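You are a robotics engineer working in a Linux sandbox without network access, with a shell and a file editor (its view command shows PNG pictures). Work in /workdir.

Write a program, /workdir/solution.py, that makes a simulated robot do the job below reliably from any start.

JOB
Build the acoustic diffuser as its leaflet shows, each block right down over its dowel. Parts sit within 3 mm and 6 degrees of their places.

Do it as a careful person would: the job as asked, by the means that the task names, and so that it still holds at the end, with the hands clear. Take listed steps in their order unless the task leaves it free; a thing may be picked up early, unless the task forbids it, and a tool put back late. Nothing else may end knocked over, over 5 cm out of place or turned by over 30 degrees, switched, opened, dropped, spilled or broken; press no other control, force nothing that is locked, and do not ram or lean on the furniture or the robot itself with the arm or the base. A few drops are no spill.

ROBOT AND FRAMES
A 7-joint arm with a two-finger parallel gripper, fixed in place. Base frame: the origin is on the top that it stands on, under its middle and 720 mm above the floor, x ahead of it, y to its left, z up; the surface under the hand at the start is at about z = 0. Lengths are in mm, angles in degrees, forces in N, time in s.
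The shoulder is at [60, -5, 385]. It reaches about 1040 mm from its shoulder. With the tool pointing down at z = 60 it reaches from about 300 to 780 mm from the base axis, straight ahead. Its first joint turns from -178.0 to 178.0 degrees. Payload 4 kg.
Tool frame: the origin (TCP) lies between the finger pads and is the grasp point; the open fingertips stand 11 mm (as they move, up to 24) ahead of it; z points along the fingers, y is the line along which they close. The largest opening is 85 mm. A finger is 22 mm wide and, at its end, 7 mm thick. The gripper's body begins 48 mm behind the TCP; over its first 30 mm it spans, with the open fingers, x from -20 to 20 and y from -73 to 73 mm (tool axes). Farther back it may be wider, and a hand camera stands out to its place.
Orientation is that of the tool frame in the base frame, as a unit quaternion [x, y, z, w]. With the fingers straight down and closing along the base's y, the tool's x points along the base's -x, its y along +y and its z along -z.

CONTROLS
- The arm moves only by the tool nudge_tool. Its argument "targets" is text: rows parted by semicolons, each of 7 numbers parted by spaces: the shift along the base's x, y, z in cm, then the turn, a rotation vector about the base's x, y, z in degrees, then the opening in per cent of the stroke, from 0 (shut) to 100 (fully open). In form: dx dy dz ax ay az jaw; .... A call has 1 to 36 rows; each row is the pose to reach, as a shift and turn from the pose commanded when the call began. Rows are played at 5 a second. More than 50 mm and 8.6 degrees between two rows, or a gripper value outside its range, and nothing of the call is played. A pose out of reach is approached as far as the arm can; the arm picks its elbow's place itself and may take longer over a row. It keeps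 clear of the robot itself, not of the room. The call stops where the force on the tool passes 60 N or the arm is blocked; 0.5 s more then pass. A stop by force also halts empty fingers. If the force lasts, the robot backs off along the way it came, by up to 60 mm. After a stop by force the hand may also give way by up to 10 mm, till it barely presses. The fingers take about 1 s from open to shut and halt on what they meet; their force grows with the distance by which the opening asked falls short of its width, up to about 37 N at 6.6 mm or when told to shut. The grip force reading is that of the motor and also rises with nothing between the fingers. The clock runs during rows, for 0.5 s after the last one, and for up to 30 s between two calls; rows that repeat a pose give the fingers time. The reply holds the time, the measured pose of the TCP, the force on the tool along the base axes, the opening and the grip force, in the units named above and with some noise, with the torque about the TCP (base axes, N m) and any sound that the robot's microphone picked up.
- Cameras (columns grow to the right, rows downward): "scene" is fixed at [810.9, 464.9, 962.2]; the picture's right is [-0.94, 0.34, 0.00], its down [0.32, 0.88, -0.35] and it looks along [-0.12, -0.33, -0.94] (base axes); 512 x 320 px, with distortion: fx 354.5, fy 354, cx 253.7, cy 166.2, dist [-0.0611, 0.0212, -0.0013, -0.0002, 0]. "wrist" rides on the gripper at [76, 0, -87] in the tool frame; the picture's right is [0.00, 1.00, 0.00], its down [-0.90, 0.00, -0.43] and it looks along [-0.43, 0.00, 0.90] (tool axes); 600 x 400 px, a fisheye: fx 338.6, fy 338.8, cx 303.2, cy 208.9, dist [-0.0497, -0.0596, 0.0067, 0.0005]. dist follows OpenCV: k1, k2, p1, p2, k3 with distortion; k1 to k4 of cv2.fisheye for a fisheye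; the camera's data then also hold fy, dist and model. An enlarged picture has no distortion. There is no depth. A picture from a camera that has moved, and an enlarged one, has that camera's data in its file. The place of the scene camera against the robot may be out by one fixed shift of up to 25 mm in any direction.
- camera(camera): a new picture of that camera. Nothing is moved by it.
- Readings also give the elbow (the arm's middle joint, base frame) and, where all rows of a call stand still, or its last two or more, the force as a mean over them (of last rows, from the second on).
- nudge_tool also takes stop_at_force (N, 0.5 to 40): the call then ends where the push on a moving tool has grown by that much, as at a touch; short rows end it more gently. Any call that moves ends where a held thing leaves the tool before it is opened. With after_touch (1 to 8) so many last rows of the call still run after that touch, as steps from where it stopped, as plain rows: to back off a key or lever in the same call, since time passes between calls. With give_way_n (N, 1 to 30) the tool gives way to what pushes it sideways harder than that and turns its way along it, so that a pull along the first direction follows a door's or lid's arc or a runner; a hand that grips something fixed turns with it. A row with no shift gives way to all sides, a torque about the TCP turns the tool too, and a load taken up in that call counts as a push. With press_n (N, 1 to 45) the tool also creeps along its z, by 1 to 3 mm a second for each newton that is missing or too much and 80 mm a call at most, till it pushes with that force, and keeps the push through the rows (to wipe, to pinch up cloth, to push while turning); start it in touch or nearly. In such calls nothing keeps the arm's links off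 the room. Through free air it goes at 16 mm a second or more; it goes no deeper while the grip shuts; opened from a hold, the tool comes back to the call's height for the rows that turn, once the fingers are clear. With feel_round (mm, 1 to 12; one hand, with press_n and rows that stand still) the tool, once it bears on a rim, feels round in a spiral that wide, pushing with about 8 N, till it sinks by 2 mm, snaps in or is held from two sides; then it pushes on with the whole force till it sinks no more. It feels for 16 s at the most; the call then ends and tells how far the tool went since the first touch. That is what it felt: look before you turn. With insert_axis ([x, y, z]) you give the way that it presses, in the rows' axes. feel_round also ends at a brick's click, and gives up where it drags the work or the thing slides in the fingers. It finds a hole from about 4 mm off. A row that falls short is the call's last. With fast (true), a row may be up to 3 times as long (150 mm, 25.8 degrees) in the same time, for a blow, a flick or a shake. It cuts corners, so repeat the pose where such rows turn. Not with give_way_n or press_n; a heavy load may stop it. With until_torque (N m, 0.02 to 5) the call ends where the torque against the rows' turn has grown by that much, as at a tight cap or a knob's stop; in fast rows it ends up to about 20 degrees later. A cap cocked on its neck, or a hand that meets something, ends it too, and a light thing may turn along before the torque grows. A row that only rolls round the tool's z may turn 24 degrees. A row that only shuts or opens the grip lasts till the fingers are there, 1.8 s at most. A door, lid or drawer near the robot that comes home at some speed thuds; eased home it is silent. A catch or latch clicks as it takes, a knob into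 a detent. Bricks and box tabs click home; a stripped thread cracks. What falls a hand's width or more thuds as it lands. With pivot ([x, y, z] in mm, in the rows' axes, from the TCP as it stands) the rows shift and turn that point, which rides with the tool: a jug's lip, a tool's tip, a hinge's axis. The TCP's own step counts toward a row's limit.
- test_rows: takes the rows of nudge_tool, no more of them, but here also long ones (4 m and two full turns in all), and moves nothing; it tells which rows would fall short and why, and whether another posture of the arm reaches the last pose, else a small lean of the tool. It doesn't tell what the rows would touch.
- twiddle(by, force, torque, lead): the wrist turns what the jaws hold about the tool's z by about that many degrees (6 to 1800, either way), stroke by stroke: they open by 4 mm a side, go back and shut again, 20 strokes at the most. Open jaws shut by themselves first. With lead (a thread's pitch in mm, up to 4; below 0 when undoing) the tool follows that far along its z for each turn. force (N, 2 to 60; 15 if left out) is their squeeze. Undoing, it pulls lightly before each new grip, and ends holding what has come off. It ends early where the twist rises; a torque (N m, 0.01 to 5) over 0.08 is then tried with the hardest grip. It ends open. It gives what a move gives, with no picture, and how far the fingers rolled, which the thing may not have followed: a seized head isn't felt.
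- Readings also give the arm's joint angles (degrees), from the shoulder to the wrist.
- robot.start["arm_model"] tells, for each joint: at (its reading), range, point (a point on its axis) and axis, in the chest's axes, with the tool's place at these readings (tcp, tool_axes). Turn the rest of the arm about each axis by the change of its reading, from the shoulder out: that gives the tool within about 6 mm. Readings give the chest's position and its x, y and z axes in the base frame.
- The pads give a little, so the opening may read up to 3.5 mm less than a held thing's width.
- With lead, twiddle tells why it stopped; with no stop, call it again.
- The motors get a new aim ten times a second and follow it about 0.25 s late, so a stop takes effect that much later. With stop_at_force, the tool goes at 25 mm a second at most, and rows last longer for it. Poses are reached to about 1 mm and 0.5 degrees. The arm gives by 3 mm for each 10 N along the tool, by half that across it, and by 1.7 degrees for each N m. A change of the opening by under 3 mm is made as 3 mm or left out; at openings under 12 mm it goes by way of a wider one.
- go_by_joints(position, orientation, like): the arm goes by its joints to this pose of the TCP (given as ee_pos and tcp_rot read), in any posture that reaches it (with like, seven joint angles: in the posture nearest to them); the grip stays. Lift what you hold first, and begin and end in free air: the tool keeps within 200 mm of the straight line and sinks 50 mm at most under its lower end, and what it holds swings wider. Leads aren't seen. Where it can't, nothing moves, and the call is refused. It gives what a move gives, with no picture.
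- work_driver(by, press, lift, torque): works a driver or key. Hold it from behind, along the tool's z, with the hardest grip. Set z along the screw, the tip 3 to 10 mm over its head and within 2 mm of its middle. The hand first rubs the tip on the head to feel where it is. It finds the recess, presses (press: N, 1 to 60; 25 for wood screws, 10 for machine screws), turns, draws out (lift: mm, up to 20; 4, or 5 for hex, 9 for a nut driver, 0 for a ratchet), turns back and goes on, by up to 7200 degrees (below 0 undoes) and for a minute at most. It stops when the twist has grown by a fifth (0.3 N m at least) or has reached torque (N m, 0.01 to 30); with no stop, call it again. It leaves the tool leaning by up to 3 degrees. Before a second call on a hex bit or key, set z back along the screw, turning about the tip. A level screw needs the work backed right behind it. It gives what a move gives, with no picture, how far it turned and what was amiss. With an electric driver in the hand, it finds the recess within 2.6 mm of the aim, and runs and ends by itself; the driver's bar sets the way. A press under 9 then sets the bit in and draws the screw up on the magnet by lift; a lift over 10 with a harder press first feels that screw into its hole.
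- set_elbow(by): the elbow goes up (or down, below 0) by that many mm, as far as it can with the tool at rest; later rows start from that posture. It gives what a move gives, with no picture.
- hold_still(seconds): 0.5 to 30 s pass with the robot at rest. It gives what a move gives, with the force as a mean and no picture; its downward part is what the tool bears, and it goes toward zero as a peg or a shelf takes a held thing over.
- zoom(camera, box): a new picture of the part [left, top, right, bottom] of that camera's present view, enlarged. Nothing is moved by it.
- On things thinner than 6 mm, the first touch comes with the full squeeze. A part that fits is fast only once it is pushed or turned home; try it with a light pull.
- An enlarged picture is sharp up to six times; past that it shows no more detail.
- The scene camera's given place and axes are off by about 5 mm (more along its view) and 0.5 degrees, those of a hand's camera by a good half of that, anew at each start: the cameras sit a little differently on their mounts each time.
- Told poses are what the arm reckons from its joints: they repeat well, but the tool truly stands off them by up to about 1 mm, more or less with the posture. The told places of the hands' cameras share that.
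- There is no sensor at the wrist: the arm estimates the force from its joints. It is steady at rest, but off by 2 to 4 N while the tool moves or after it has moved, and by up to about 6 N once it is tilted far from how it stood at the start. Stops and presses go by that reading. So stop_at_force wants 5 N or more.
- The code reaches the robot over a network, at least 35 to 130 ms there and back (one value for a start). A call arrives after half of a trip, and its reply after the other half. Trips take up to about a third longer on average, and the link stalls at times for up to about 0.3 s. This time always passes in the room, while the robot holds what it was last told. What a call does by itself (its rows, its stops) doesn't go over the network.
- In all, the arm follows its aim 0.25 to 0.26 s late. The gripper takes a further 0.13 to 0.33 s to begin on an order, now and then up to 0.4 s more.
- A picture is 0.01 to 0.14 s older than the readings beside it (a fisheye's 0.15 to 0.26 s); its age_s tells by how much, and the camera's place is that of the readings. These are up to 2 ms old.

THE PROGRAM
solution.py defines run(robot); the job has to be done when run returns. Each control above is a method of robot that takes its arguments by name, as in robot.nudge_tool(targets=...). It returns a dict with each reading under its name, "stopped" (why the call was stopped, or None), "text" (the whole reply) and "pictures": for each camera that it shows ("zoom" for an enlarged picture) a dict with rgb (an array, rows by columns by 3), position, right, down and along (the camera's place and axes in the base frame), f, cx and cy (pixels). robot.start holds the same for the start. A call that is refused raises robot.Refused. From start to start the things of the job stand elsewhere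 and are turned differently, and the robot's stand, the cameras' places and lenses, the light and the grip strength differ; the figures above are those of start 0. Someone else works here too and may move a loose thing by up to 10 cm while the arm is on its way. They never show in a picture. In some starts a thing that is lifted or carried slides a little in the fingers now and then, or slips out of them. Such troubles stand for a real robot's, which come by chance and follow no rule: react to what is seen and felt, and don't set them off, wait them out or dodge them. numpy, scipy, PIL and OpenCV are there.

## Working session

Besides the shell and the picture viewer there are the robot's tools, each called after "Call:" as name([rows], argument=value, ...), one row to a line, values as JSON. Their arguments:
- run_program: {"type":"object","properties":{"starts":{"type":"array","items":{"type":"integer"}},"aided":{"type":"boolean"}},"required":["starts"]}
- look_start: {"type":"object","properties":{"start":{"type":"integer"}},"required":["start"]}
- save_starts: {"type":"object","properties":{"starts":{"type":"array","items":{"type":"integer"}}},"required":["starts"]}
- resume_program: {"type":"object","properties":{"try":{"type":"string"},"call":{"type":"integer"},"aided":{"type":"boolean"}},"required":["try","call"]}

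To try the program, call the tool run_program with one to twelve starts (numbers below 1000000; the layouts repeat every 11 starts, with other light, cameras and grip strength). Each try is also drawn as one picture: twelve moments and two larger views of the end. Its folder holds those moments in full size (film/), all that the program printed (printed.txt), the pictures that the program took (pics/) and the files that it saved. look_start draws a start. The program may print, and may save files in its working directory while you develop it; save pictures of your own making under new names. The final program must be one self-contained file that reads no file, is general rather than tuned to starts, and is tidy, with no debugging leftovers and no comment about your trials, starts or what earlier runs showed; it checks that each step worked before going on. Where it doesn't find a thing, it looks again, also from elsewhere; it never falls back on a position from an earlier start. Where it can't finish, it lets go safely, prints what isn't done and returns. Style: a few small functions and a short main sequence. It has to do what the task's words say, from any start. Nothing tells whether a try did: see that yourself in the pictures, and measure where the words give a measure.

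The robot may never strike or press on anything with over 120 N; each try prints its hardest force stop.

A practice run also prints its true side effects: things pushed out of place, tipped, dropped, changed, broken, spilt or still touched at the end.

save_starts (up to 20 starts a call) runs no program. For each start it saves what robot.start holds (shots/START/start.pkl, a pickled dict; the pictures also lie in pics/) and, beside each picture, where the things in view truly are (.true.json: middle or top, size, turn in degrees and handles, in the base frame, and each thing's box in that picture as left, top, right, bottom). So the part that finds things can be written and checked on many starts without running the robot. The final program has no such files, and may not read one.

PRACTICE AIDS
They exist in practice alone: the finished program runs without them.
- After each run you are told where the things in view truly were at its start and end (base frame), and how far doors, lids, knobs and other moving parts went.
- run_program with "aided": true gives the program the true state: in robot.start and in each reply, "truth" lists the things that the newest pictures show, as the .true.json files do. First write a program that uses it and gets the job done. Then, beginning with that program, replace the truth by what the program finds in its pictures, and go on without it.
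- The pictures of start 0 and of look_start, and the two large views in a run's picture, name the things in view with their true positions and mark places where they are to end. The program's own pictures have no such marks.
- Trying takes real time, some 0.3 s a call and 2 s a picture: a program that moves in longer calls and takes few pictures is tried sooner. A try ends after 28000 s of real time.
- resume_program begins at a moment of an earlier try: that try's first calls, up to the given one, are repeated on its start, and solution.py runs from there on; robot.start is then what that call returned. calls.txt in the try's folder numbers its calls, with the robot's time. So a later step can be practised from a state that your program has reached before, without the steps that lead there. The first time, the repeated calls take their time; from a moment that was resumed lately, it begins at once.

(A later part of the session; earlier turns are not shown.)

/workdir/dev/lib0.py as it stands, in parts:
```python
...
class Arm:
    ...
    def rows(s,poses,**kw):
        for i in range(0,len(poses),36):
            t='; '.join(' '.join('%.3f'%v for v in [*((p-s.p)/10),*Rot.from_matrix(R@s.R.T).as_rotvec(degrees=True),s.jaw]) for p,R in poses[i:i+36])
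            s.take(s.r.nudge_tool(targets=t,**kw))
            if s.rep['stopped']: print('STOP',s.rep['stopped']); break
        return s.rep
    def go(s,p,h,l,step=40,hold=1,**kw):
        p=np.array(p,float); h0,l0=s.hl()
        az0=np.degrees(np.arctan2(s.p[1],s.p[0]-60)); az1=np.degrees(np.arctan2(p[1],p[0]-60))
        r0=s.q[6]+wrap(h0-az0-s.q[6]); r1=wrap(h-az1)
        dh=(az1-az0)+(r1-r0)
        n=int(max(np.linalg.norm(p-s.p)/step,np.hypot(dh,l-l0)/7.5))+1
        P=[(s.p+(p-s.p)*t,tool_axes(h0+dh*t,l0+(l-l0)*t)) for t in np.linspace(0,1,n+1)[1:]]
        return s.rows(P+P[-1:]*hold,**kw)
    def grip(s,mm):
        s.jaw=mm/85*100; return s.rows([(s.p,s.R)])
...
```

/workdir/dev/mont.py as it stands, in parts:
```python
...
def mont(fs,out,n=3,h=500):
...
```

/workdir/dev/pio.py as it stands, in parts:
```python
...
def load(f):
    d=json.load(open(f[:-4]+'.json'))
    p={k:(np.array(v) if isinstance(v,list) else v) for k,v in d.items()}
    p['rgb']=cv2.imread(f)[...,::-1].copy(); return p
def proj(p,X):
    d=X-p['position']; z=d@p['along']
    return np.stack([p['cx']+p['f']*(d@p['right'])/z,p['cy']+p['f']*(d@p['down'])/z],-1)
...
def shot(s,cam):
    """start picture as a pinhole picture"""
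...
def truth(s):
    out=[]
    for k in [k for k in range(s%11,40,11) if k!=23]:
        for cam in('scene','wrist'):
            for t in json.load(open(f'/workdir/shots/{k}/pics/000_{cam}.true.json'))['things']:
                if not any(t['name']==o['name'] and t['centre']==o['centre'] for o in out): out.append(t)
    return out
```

View /workdir/tmp/a.png

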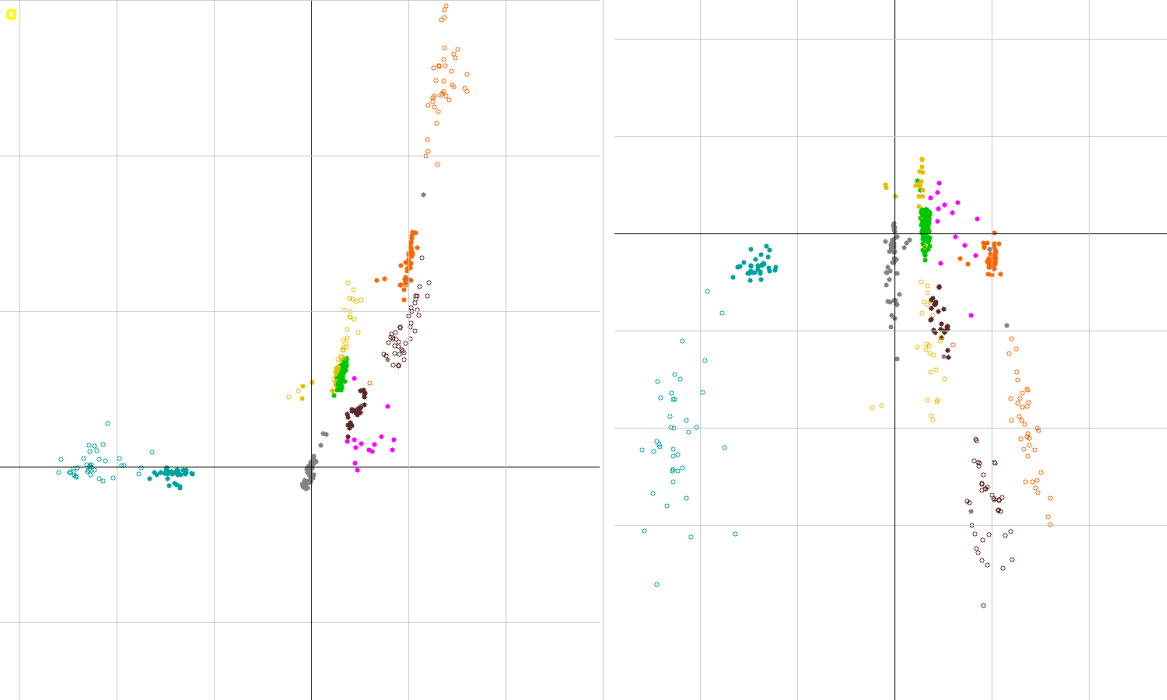

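```bash
cd /workdir; cat > tmp/m.py <<'E'
import sys; sys.path.insert(0,'dev')
from pio import *; from mont import mont
ims=[]
for s in [k for k in range(13,40) if k!=23][:25]:
    a=shot(s,'scene')['rgb'][...,::-1].copy(); cv2.putText(a,str(s),(5,25),0,0.9,(0,255,255),2); ims.append(a)
mont(ims,'tmp/a.png',5,240)
for L in(2,5,6,10):
  for s in range(L,40,11):
    t=json.load(open(f'shots/{s}/pics/000_scene.true.json'))['things']
    print(s,[tuple(int(v) for v in x['centre'][:2]) for x in t if 'diffuser' in x['name']])
E
python3 tmp/m.py
```

```text
2 [(734, 226), (686, 25), (645, 353), (877, -5), (593, 443), (723, -30), (501, 363), (552, 286), (809, -36), (464, 217), (621, 77), (369, 263), (768, -113), (477, -63)]
13 [(734, 226), (686, 25), (645, 353), (877, -5), (593, 443), (723, -30), (501, 363), (552, 286), (809, -36), (464, 217), (621, 77), (369, 263), (768, -113), (477, -63)]
24 [(734, 226), (686, 25), (645, 353), (877, -5), (593, 443), (723, -30), (501, 363), (552, 286), (809, -36), (464, 217), (621, 77), (369, 263), (768, -113), (477, -63)]
35 [(734, 226), (686, 25), (645, 353), (877, -5), (593, 443), (723, -30), (501, 363), (552, 286), (809, -36), (464, 217), (621, 77), (369, 263), (768, -112), (477, -63)]
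5 [(669, -359), (595, -502), (631, -130), (676, -518), (491, -225), (429, -426), (569, -83), (591, -211), (553, -573), (461, -328), (478, -497), (466, -75), (437, -603), (269, -397)]
16 [(669, -359), (595, -501), (632, -129), (676, -518), (491, -224), (429, -426), (569, -83), (591, -210), (553, -572), (461, -328), (478, -496), (466, -74), (437, -603)]
27 [(669, -359), (595, -501), (632, -129), (676, -518), (491, -224), (429, -426), (569, -83), (591, -210), (553, -572), (461, -328), (478, -496), (466, -74), (437, -603), (269, -397)]
38 [(669, -359), (595, -502), (631, -130), (676, -518), (491, -225), (429, -426), (569, -83), (591, -211), (553, -573), (461, -328), (478, -497), (466, -75), (437, -603), (269, -397)]
6 [(636, 178), (532, 362), (406, 315), (616, 376), (355, 75), (679, 333), (418, 26), (421, 227), (774, 378), (531, 50), (740, 286), (484, -35), (775, 239)]
17 [(636, 178), (532, 362), (406, 315), (616, 376), (355, 75), (678, 333), (418, 26), (421, 227), (773, 378), (531, 50), (740, 287), (484, -34), (775, 239)]
28 [(636, 178), (532, 362), (406, 315), (616, 376), (355, 75), (679, 333), (418, 26), (421, 227), (774, 378), (531, 50), (740, 286), (484, -35), (775, 239)]
39 [(636, 178), (532, 362), (406, 315), (616, 376), (355, 75), (678, 333), (418, 26), (421, 227), (773, 378), (531, 50), (740, 287), (484, -34), (775, 239), (775, 24)]
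10 [(539, 238), (609, 408), (417, 125), (583, 465), (346, 101), (702, 333), (441, 64), (604, 89), (750, 388), (555, 21), (716, 162), (483, 2), (779, 315)]
21 [(539, 238), (609, 408), (417, 125), (583, 465), (346, 101), (702, 333), (441, 64), (604, 89), (750, 388), (555, 22), (716, 162), (483, 2), (779, 316)]
32 [(539, 238), (609, 408), (417, 125), (583, 465), (346, 101), (702, 333), (441, 64), (604, 89), (750, 388), (555, 21), (716, 162), (483, 2), (779, 315)]
```

View /workdir/tmp/a.png

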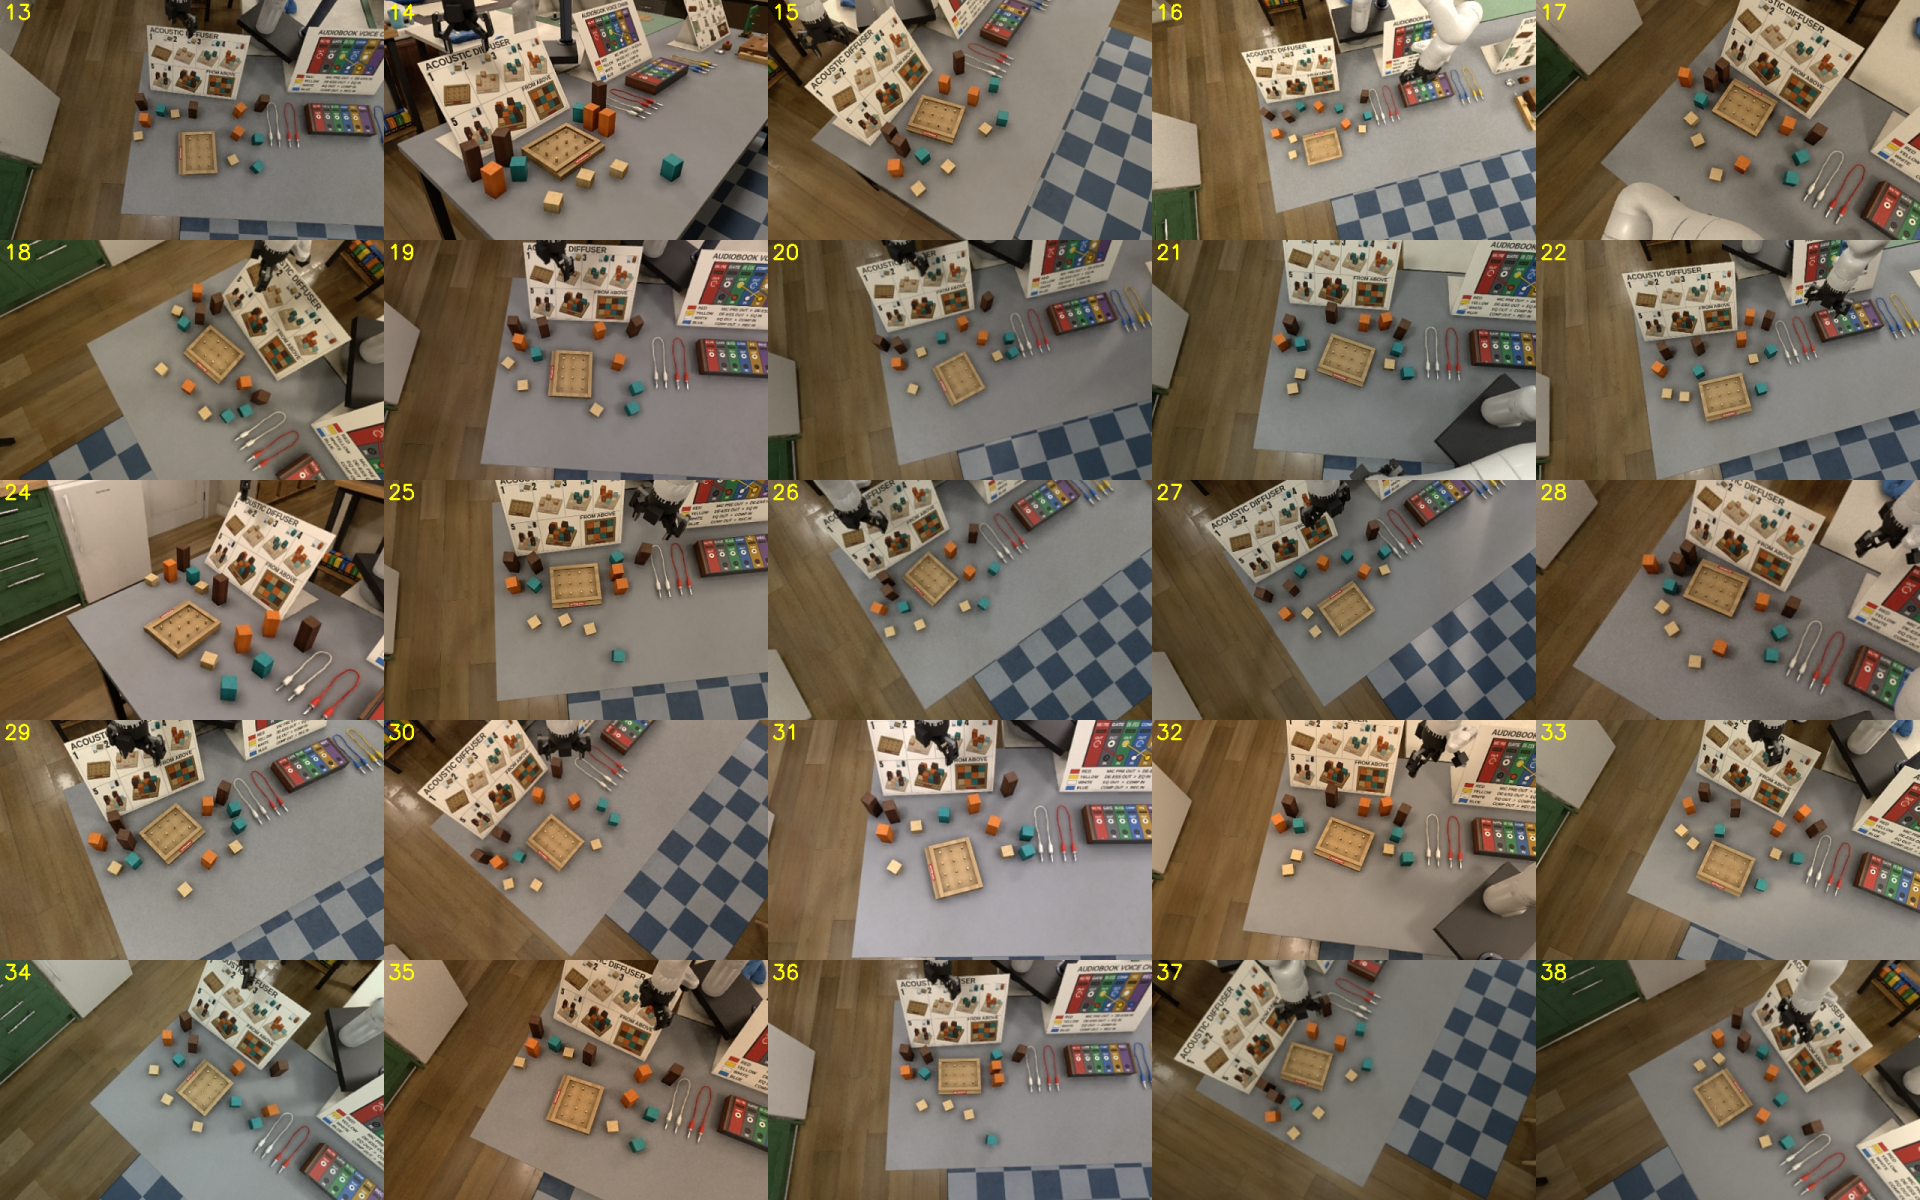

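```bash
cd /workdir; cat > tmp/m.py <<'E'
import sys; sys.path.insert(0,'dev')
from pio import *; from mont import mont
from scipy.spatial.transform import Rotation as Rot
from scipy.optimize import minimize
D=[]
for s in [k for k in range(40) if k!=23 and k%11 not in(6,10)]:
    L=[t for t in truth(s) if 'leaflet' in t['name']][0]
    R=Rot.from_euler('z',L['yaw'],degrees=True).as_matrix(); c=np.array(L['centre'])*[1,1,0]
    D.append((shot(s,'wrist'),R,c))
for f in('005_start7/pics/020_zoom.png','006_start7/pics/012_zoom.png'):
    D.append((load('runs/'+f),Rot.from_euler('z',135,degrees=True).as_matrix(),np.array([424,-54,0.])))
def rect(p,R,c,y0,a,k=1):
    u,v=np.meshgrid(np.arange(-225,225,k),np.arange(300,-10,-k)); a=np.radians(a)
    X=np.stack([u,y0+v*np.sin(a),v*np.cos(a)],-1)@R.T+c
    n=R@[0,-np.cos(a),np.sin(a)]; w=p['position']-X; cs=(w@n)/np.linalg.norm(w,axis=-1)
    uv=proj(p,X).astype(np.float32); im=cv2.remap(p['rgb'],uv[...,0],uv[...,1],cv2.INTER_LINEAR).astype(np.float32)
    return im,((cs>.25)&(im.sum(2)>75)&(-w@p['along']>0)).astype(np.float32)
def avg(y0,a,k):
    r=[rect(*d,y0,a,k) for d in D]; return sum(i*m[...,None] for i,m in r)/(sum(m for i,m in r)[...,None]+1e-6)
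best=[]
for y0 in(-100,-96.5,-93,-90):
    for a in(16,18,20,22,24,26,28):
        A=avg(y0,a,2)[20:145,15:210]; best.append((round(float(np.mean(np.diff(A,axis=0)**2)+np.mean(np.diff(A,axis=1)**2)),1),y0,a))
print(sorted(best)[-6:]); _,y0,a=max(best)
A=avg(y0,a,1/3).astype(np.uint8)[...,::-1].copy()
for x in range(-220,221,20): cv2.line(A,((x+225)*3,0),((x+225)*3,930),(255,255,0) if x%100 else (255,0,0))
for y in range(0,301,20): cv2.line(A,(0,(300-y)*3),(1350,(300-y)*3),(255,255,0) if y%100 else (255,0,0))
cv2.imwrite('tmp/a.png',A)
E
python3 tmp/m.py
```

```text
[(231.2, -96.5, 18), (244.1, -100, 18), (279.6, -100, 16), (291.6, -93, 16), (296.5, -96.5, 16), (322.6, -90, 16)]
```

View /workdir/tmp/a.png

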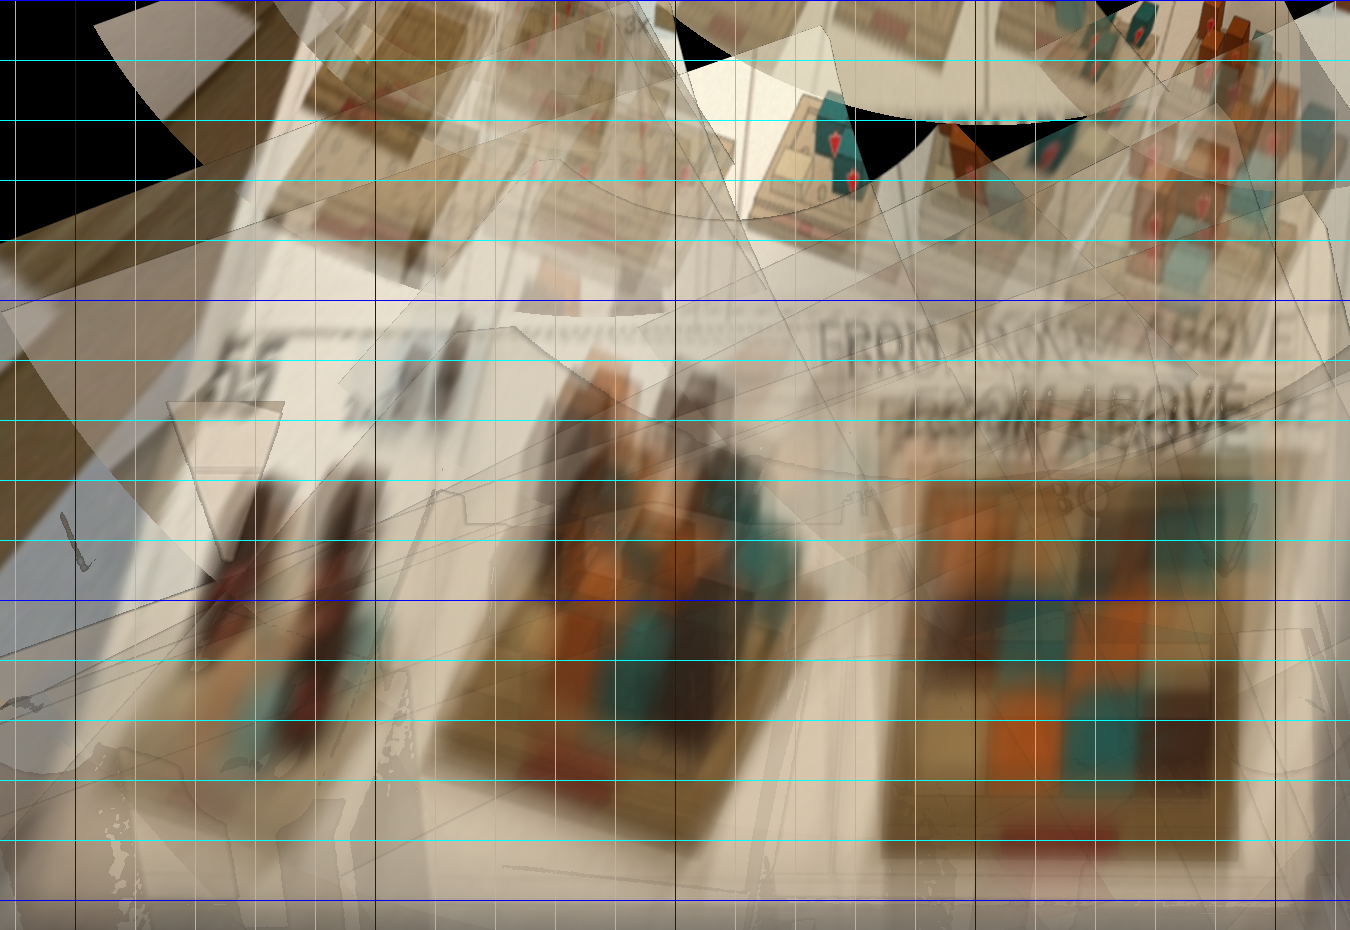

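```bash
cd /workdir; python3 - <<'E'
s=open('tmp/m.py').read()
i=s.index('best=[]')
s=s[:i]+'''
def cost(x):
    r=[rect(*d,x[0],x[1],3) for d in D[:-2]]
    I=np.array([i/ (np.percentile(i[m>0],90) if m.sum()>50 else 1) for i,m in r])[:,15:100,8:142]; M=np.array([m for i,m in r])[:,15:100,8:142,None]
    A=(I*M).sum(0)/(M.sum(0)+1e-6)
    return float((np.abs(I-A)*M).sum()/M.sum())
best=[(round(cost((y0,a)),4),y0,a) for y0 in(-99,-96.5,-94) for a in(20,23,25,27,28,29,30,32,35)]
print(sorted(best)[:6]); _,y0,a=min(best)
A=avg(y0,a,1/2.5).astype(np.uint8)[...,::-1].copy()
for x in range(-220,221,20): cv2.line(A,(int((x+225)*2.5),0),(int((x+225)*2.5),930),(255,255,0) if x%100 else (255,0,0))
for y in range(0,321,20): cv2.line(A,(0,int((320-y)*2.5)),(1350,int((320-y)*2.5)),(255,255,0) if y%100 else (255,0,0))
cv2.imwrite('tmp/a.png',A)
'''
s=s.replace("np.arange(300,-10,-k)","np.arange(320,-10,-k)").replace("cs>.25","cs>.2")
open('tmp/m.py','w').write(s)
E
python3 tmp/m.py
```

```text
[(0.2888, -99, 30), (0.2902, -96.5, 29), (0.2934, -96.5, 30), (0.2947, -94, 28), (0.2979, -94, 29), (0.2995, -96.5, 28)]
```

View /workdir/tmp/a.png

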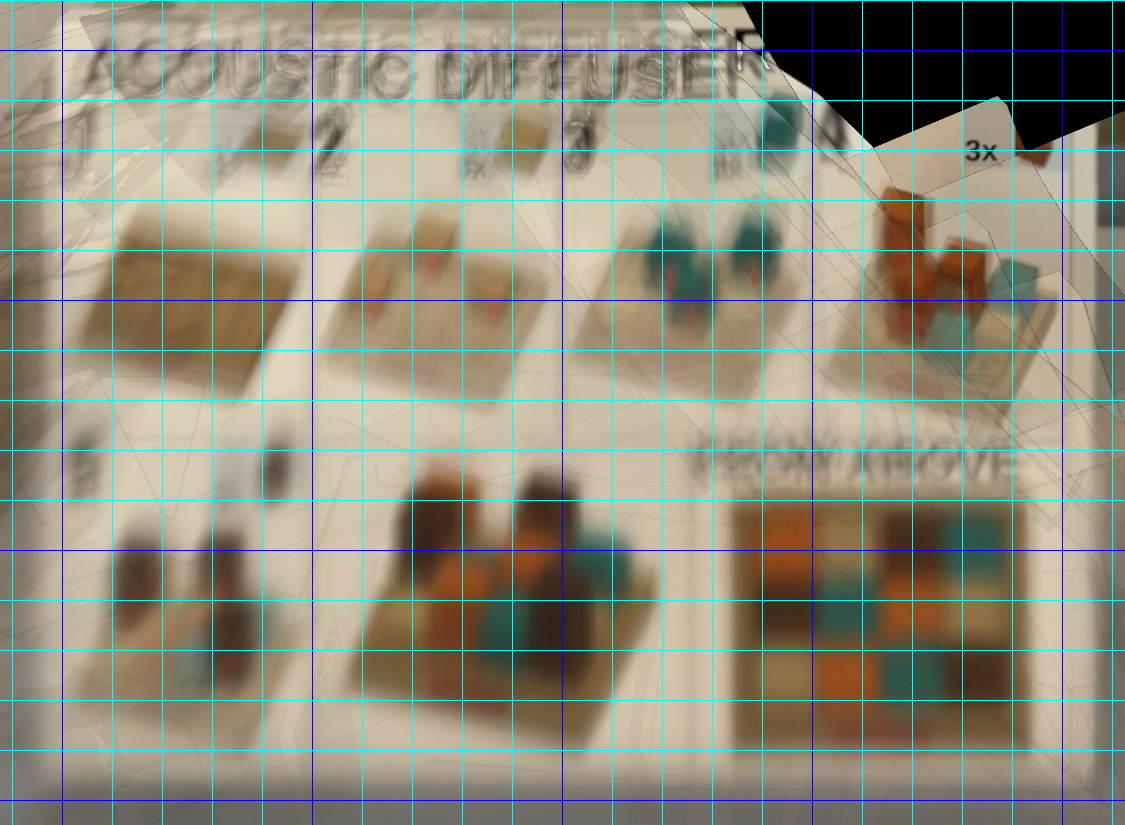

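```bash
cd /workdir; cat dev/lib0.py > solution.py; cat >> solution.py <<'E'
def run(robot):
    a=Arm(robot); sc=robot.start['pictures']['scene']; out=[]
    def proj(p):
        d=np.array(p)-sc["position"]; z=d@sc["along"]
        return np.array([sc["cx"]+sc["f"]*(d@sc["right"])/z, sc["cy"]+sc["f"]*(d@sc["down"])/z])
    def zs(p,w):
        u=proj(p); r=robot.zoom(camera='scene',box=[int(v) for v in np.clip([u[0]-w*1.6,u[1]-w,u[0]+w*1.6,u[1]+w],0,[511,319,511,319])])
        out.append((r['pictures']['zoom'],a.p,a.R,a.rep['opening']))
    a.rows([(a.p+[0,0,d],a.R) for d in (25,50,75,75)])
    a.go([560,300,330],30,0); a.grip(54)
    zs([612,119,20],40)
    for h,l in((0,0),(90,0),(0,30),(180-45,0)):
        a.go([540,420,150],h,l,hold=2); zs(a.p-a.R[:,2]*70,62)
    a.go([540,420,150],90,0); a.go([540,480,300],90,70); zs(a.p-a.R[:,2]*70,62)
    r=robot.zoom(camera='wrist',box=[100,0,500,400]); out.append((r['pictures']['zoom'],a.p,a.R,a.rep['opening']))
    pickle.dump(out,open('hand.pkl','wb'))
E
```

```text
(no output)
```

Call:
run_program(starts=[7], aided=true)

```text
start 7: the program ran to its end; ended at 28 s after 16 calls; force stops 0; side effects: none; picture: runs/009_start7/film.png
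truly, at the start (base frame, mm): diffuser board middle [612.0, 119.0, 17.0], turned 151.0 degrees; short diffuser block middle [797.0, 230.0, 15.0], turned 150.0 degrees; short diffuser block middle [596.0, 354.0, 15.0], turned -38.0 degrees; short diffuser block middle [801.0, -24.0, 15.0], turned -10.0 degrees; low diffuser block middle [514.0, 344.0, 28.0], turned -129.0 degrees; low diffuser block middle [759.0, 29.0, 28.0], turned 65.0 degrees; low diffuser block middle [453.0, 310.0, 28.0], turned 128.0 degrees; medium diffuser block middle [677.0, 277.0, 40.0], turned 159.0 degrees; medium diffuser block middle [736.0, -113.0, 40.0], turned 98.0 degrees; medium diffuser block middle [479.0, 212.0, 40.0], turned -70.0 degrees; tall diffuser block middle [649.0, -77.0, 53.0], turned 126.0 degrees; tall diffuser block middle [414.0, 254.0, 53.0], turned -10.0 degrees; tall diffuser block middle [702.0, -15.0, 53.0], turned -175.0 degrees; diffuser leaflet middle [424.0, -54.0, 133.0], turned 135.0 degrees
truly, at the end (base frame, mm): diffuser board middle [612.0, 119.0, 17.0], turned 151.0 degrees; short diffuser block middle [797.0, 230.0, 15.0], turned 150.0 degrees; short diffuser block middle [596.0, 354.0, 15.0], turned -38.0 degrees; short diffuser block middle [801.0, -24.0, 15.0], turned -10.0 degrees; low diffuser block middle [514.0, 344.0, 28.0], turned -129.0 degrees; low diffuser block middle [759.0, 29.0, 28.0], turned 65.0 degrees; low diffuser block middle [453.0, 310.0, 28.0], turned 128.0 degrees; medium diffuser block middle [677.0, 277.0, 40.0], turned 159.0 degrees; medium diffuser block middle [736.0, -113.0, 40.0], turned 98.0 degrees; medium diffuser block middle [479.0, 212.0, 40.0], turned -70.0 degrees; tall diffuser block middle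 [649.0, -77.0, 53.0], turned 126.0 degrees; tall diffuser block middle [414.0, 254.0, 53.0], turned -10.0 degrees; tall diffuser block middle [702.0, -15.0, 53.0], turned -175.0 degrees; white jumper plug middle [445.0, 403.0, 7.0], turned 135.0 degrees; white jumper plug middle [420.0, 428.0, 7.0], turned 135.0 degrees; red jumper plug middle [387.0, 461.0, 7.0], turned 135.0 degrees
```

```bash
cd /workdir; cat > tmp/h.py <<'E'
import sys; sys.path.insert(0,'dev')
from pio import *; from mont import mont
import itertools
from scipy.spatial.transform import Rotation as Rot
D=pickle.load(open('runs/008_start7/hand.pkl','rb'))
def hand(w):
    s=w/2; tip=np.sqrt(57.5**2-(s-5.7)**2)-33
    B=[((-11,s,tip-38),(11,s+7.5,tip)),((-11,s,tip-38),(11,s+15,tip-8)),((-20,s-2,tip-58),(20,s+32,tip-38)),((-20,12,-85),(20,60+.3*s,tip-55))]
    B+=[((a[0],-b[1],a[2]),(b[0],-a[1],b[2])) for a,b in B]
    B+=[((-38,-43,-150),(38,43,-63)),((-47,-47,-355),(47,47,-140)),((0,-46,-190),(80,46,-150)),((60,-16,-120),(100,16,-80)),((-100,-16,-120),(-60,16,-80))]
    return B
off=Rot.from_euler('z',151,degrees=True).apply([-2.6,19.1,7])
ims=[]
for k,(p,t,R,w) in enumerate(D[1:]):
    p=dict(p); sc=2 if k<5 else 640/600
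    if k<5: p['position']=p['position']-off
    a=cv2.resize(p['rgb'][...,::-1],None,fx=sc,fy=sc,interpolation=cv2.INTER_CUBIC); a=(255*(a/255)**.55).astype(np.uint8)
    for lo,hi in hand(w)[:None if k<5 else 8]:
        C=np.array(list(itertools.product(*zip(lo,hi))),float); u=(proj(p,C@R.T+t)*sc).astype(int)
        for i in range(8):
            for b in(1,2,4):
                if not i&b: cv2.line(a,tuple(u[i].tolist()),tuple(u[i|b].tolist()),(0,255,0),1)
    ims.append(a[:,200:840] if k<5 else a)
mont(ims,'tmp/a.png',3,640)
E
python3 tmp/h.py
```

```text
Traceback (most recent call last):
  File "/workdir/tmp/h.py", line 5, in <module>
    D=pickle.load(open('runs/008_start7/hand.pkl','rb'))
                  ~~~~^^^^^^^^^^^^^^^^^^^^^^^^^^^^^^^^^
FileNotFoundError: [Errno 2] No such file or directory: 'runs/008_start7/hand.pkl'
```

View /workdir/tmp/a.png

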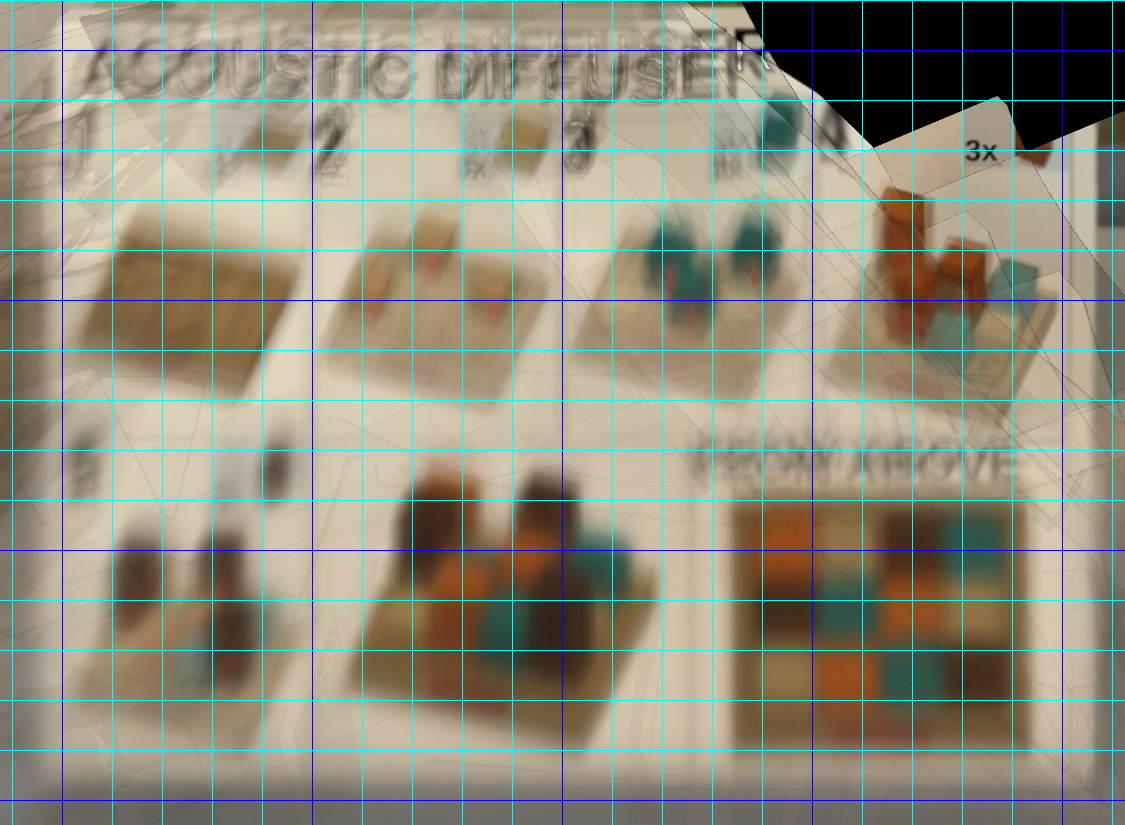

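```bash
cd /workdir; sed -i 's/008_start7/009_start7/' tmp/h.py; python3 tmp/h.py && echo ok
```

```text
ok
```

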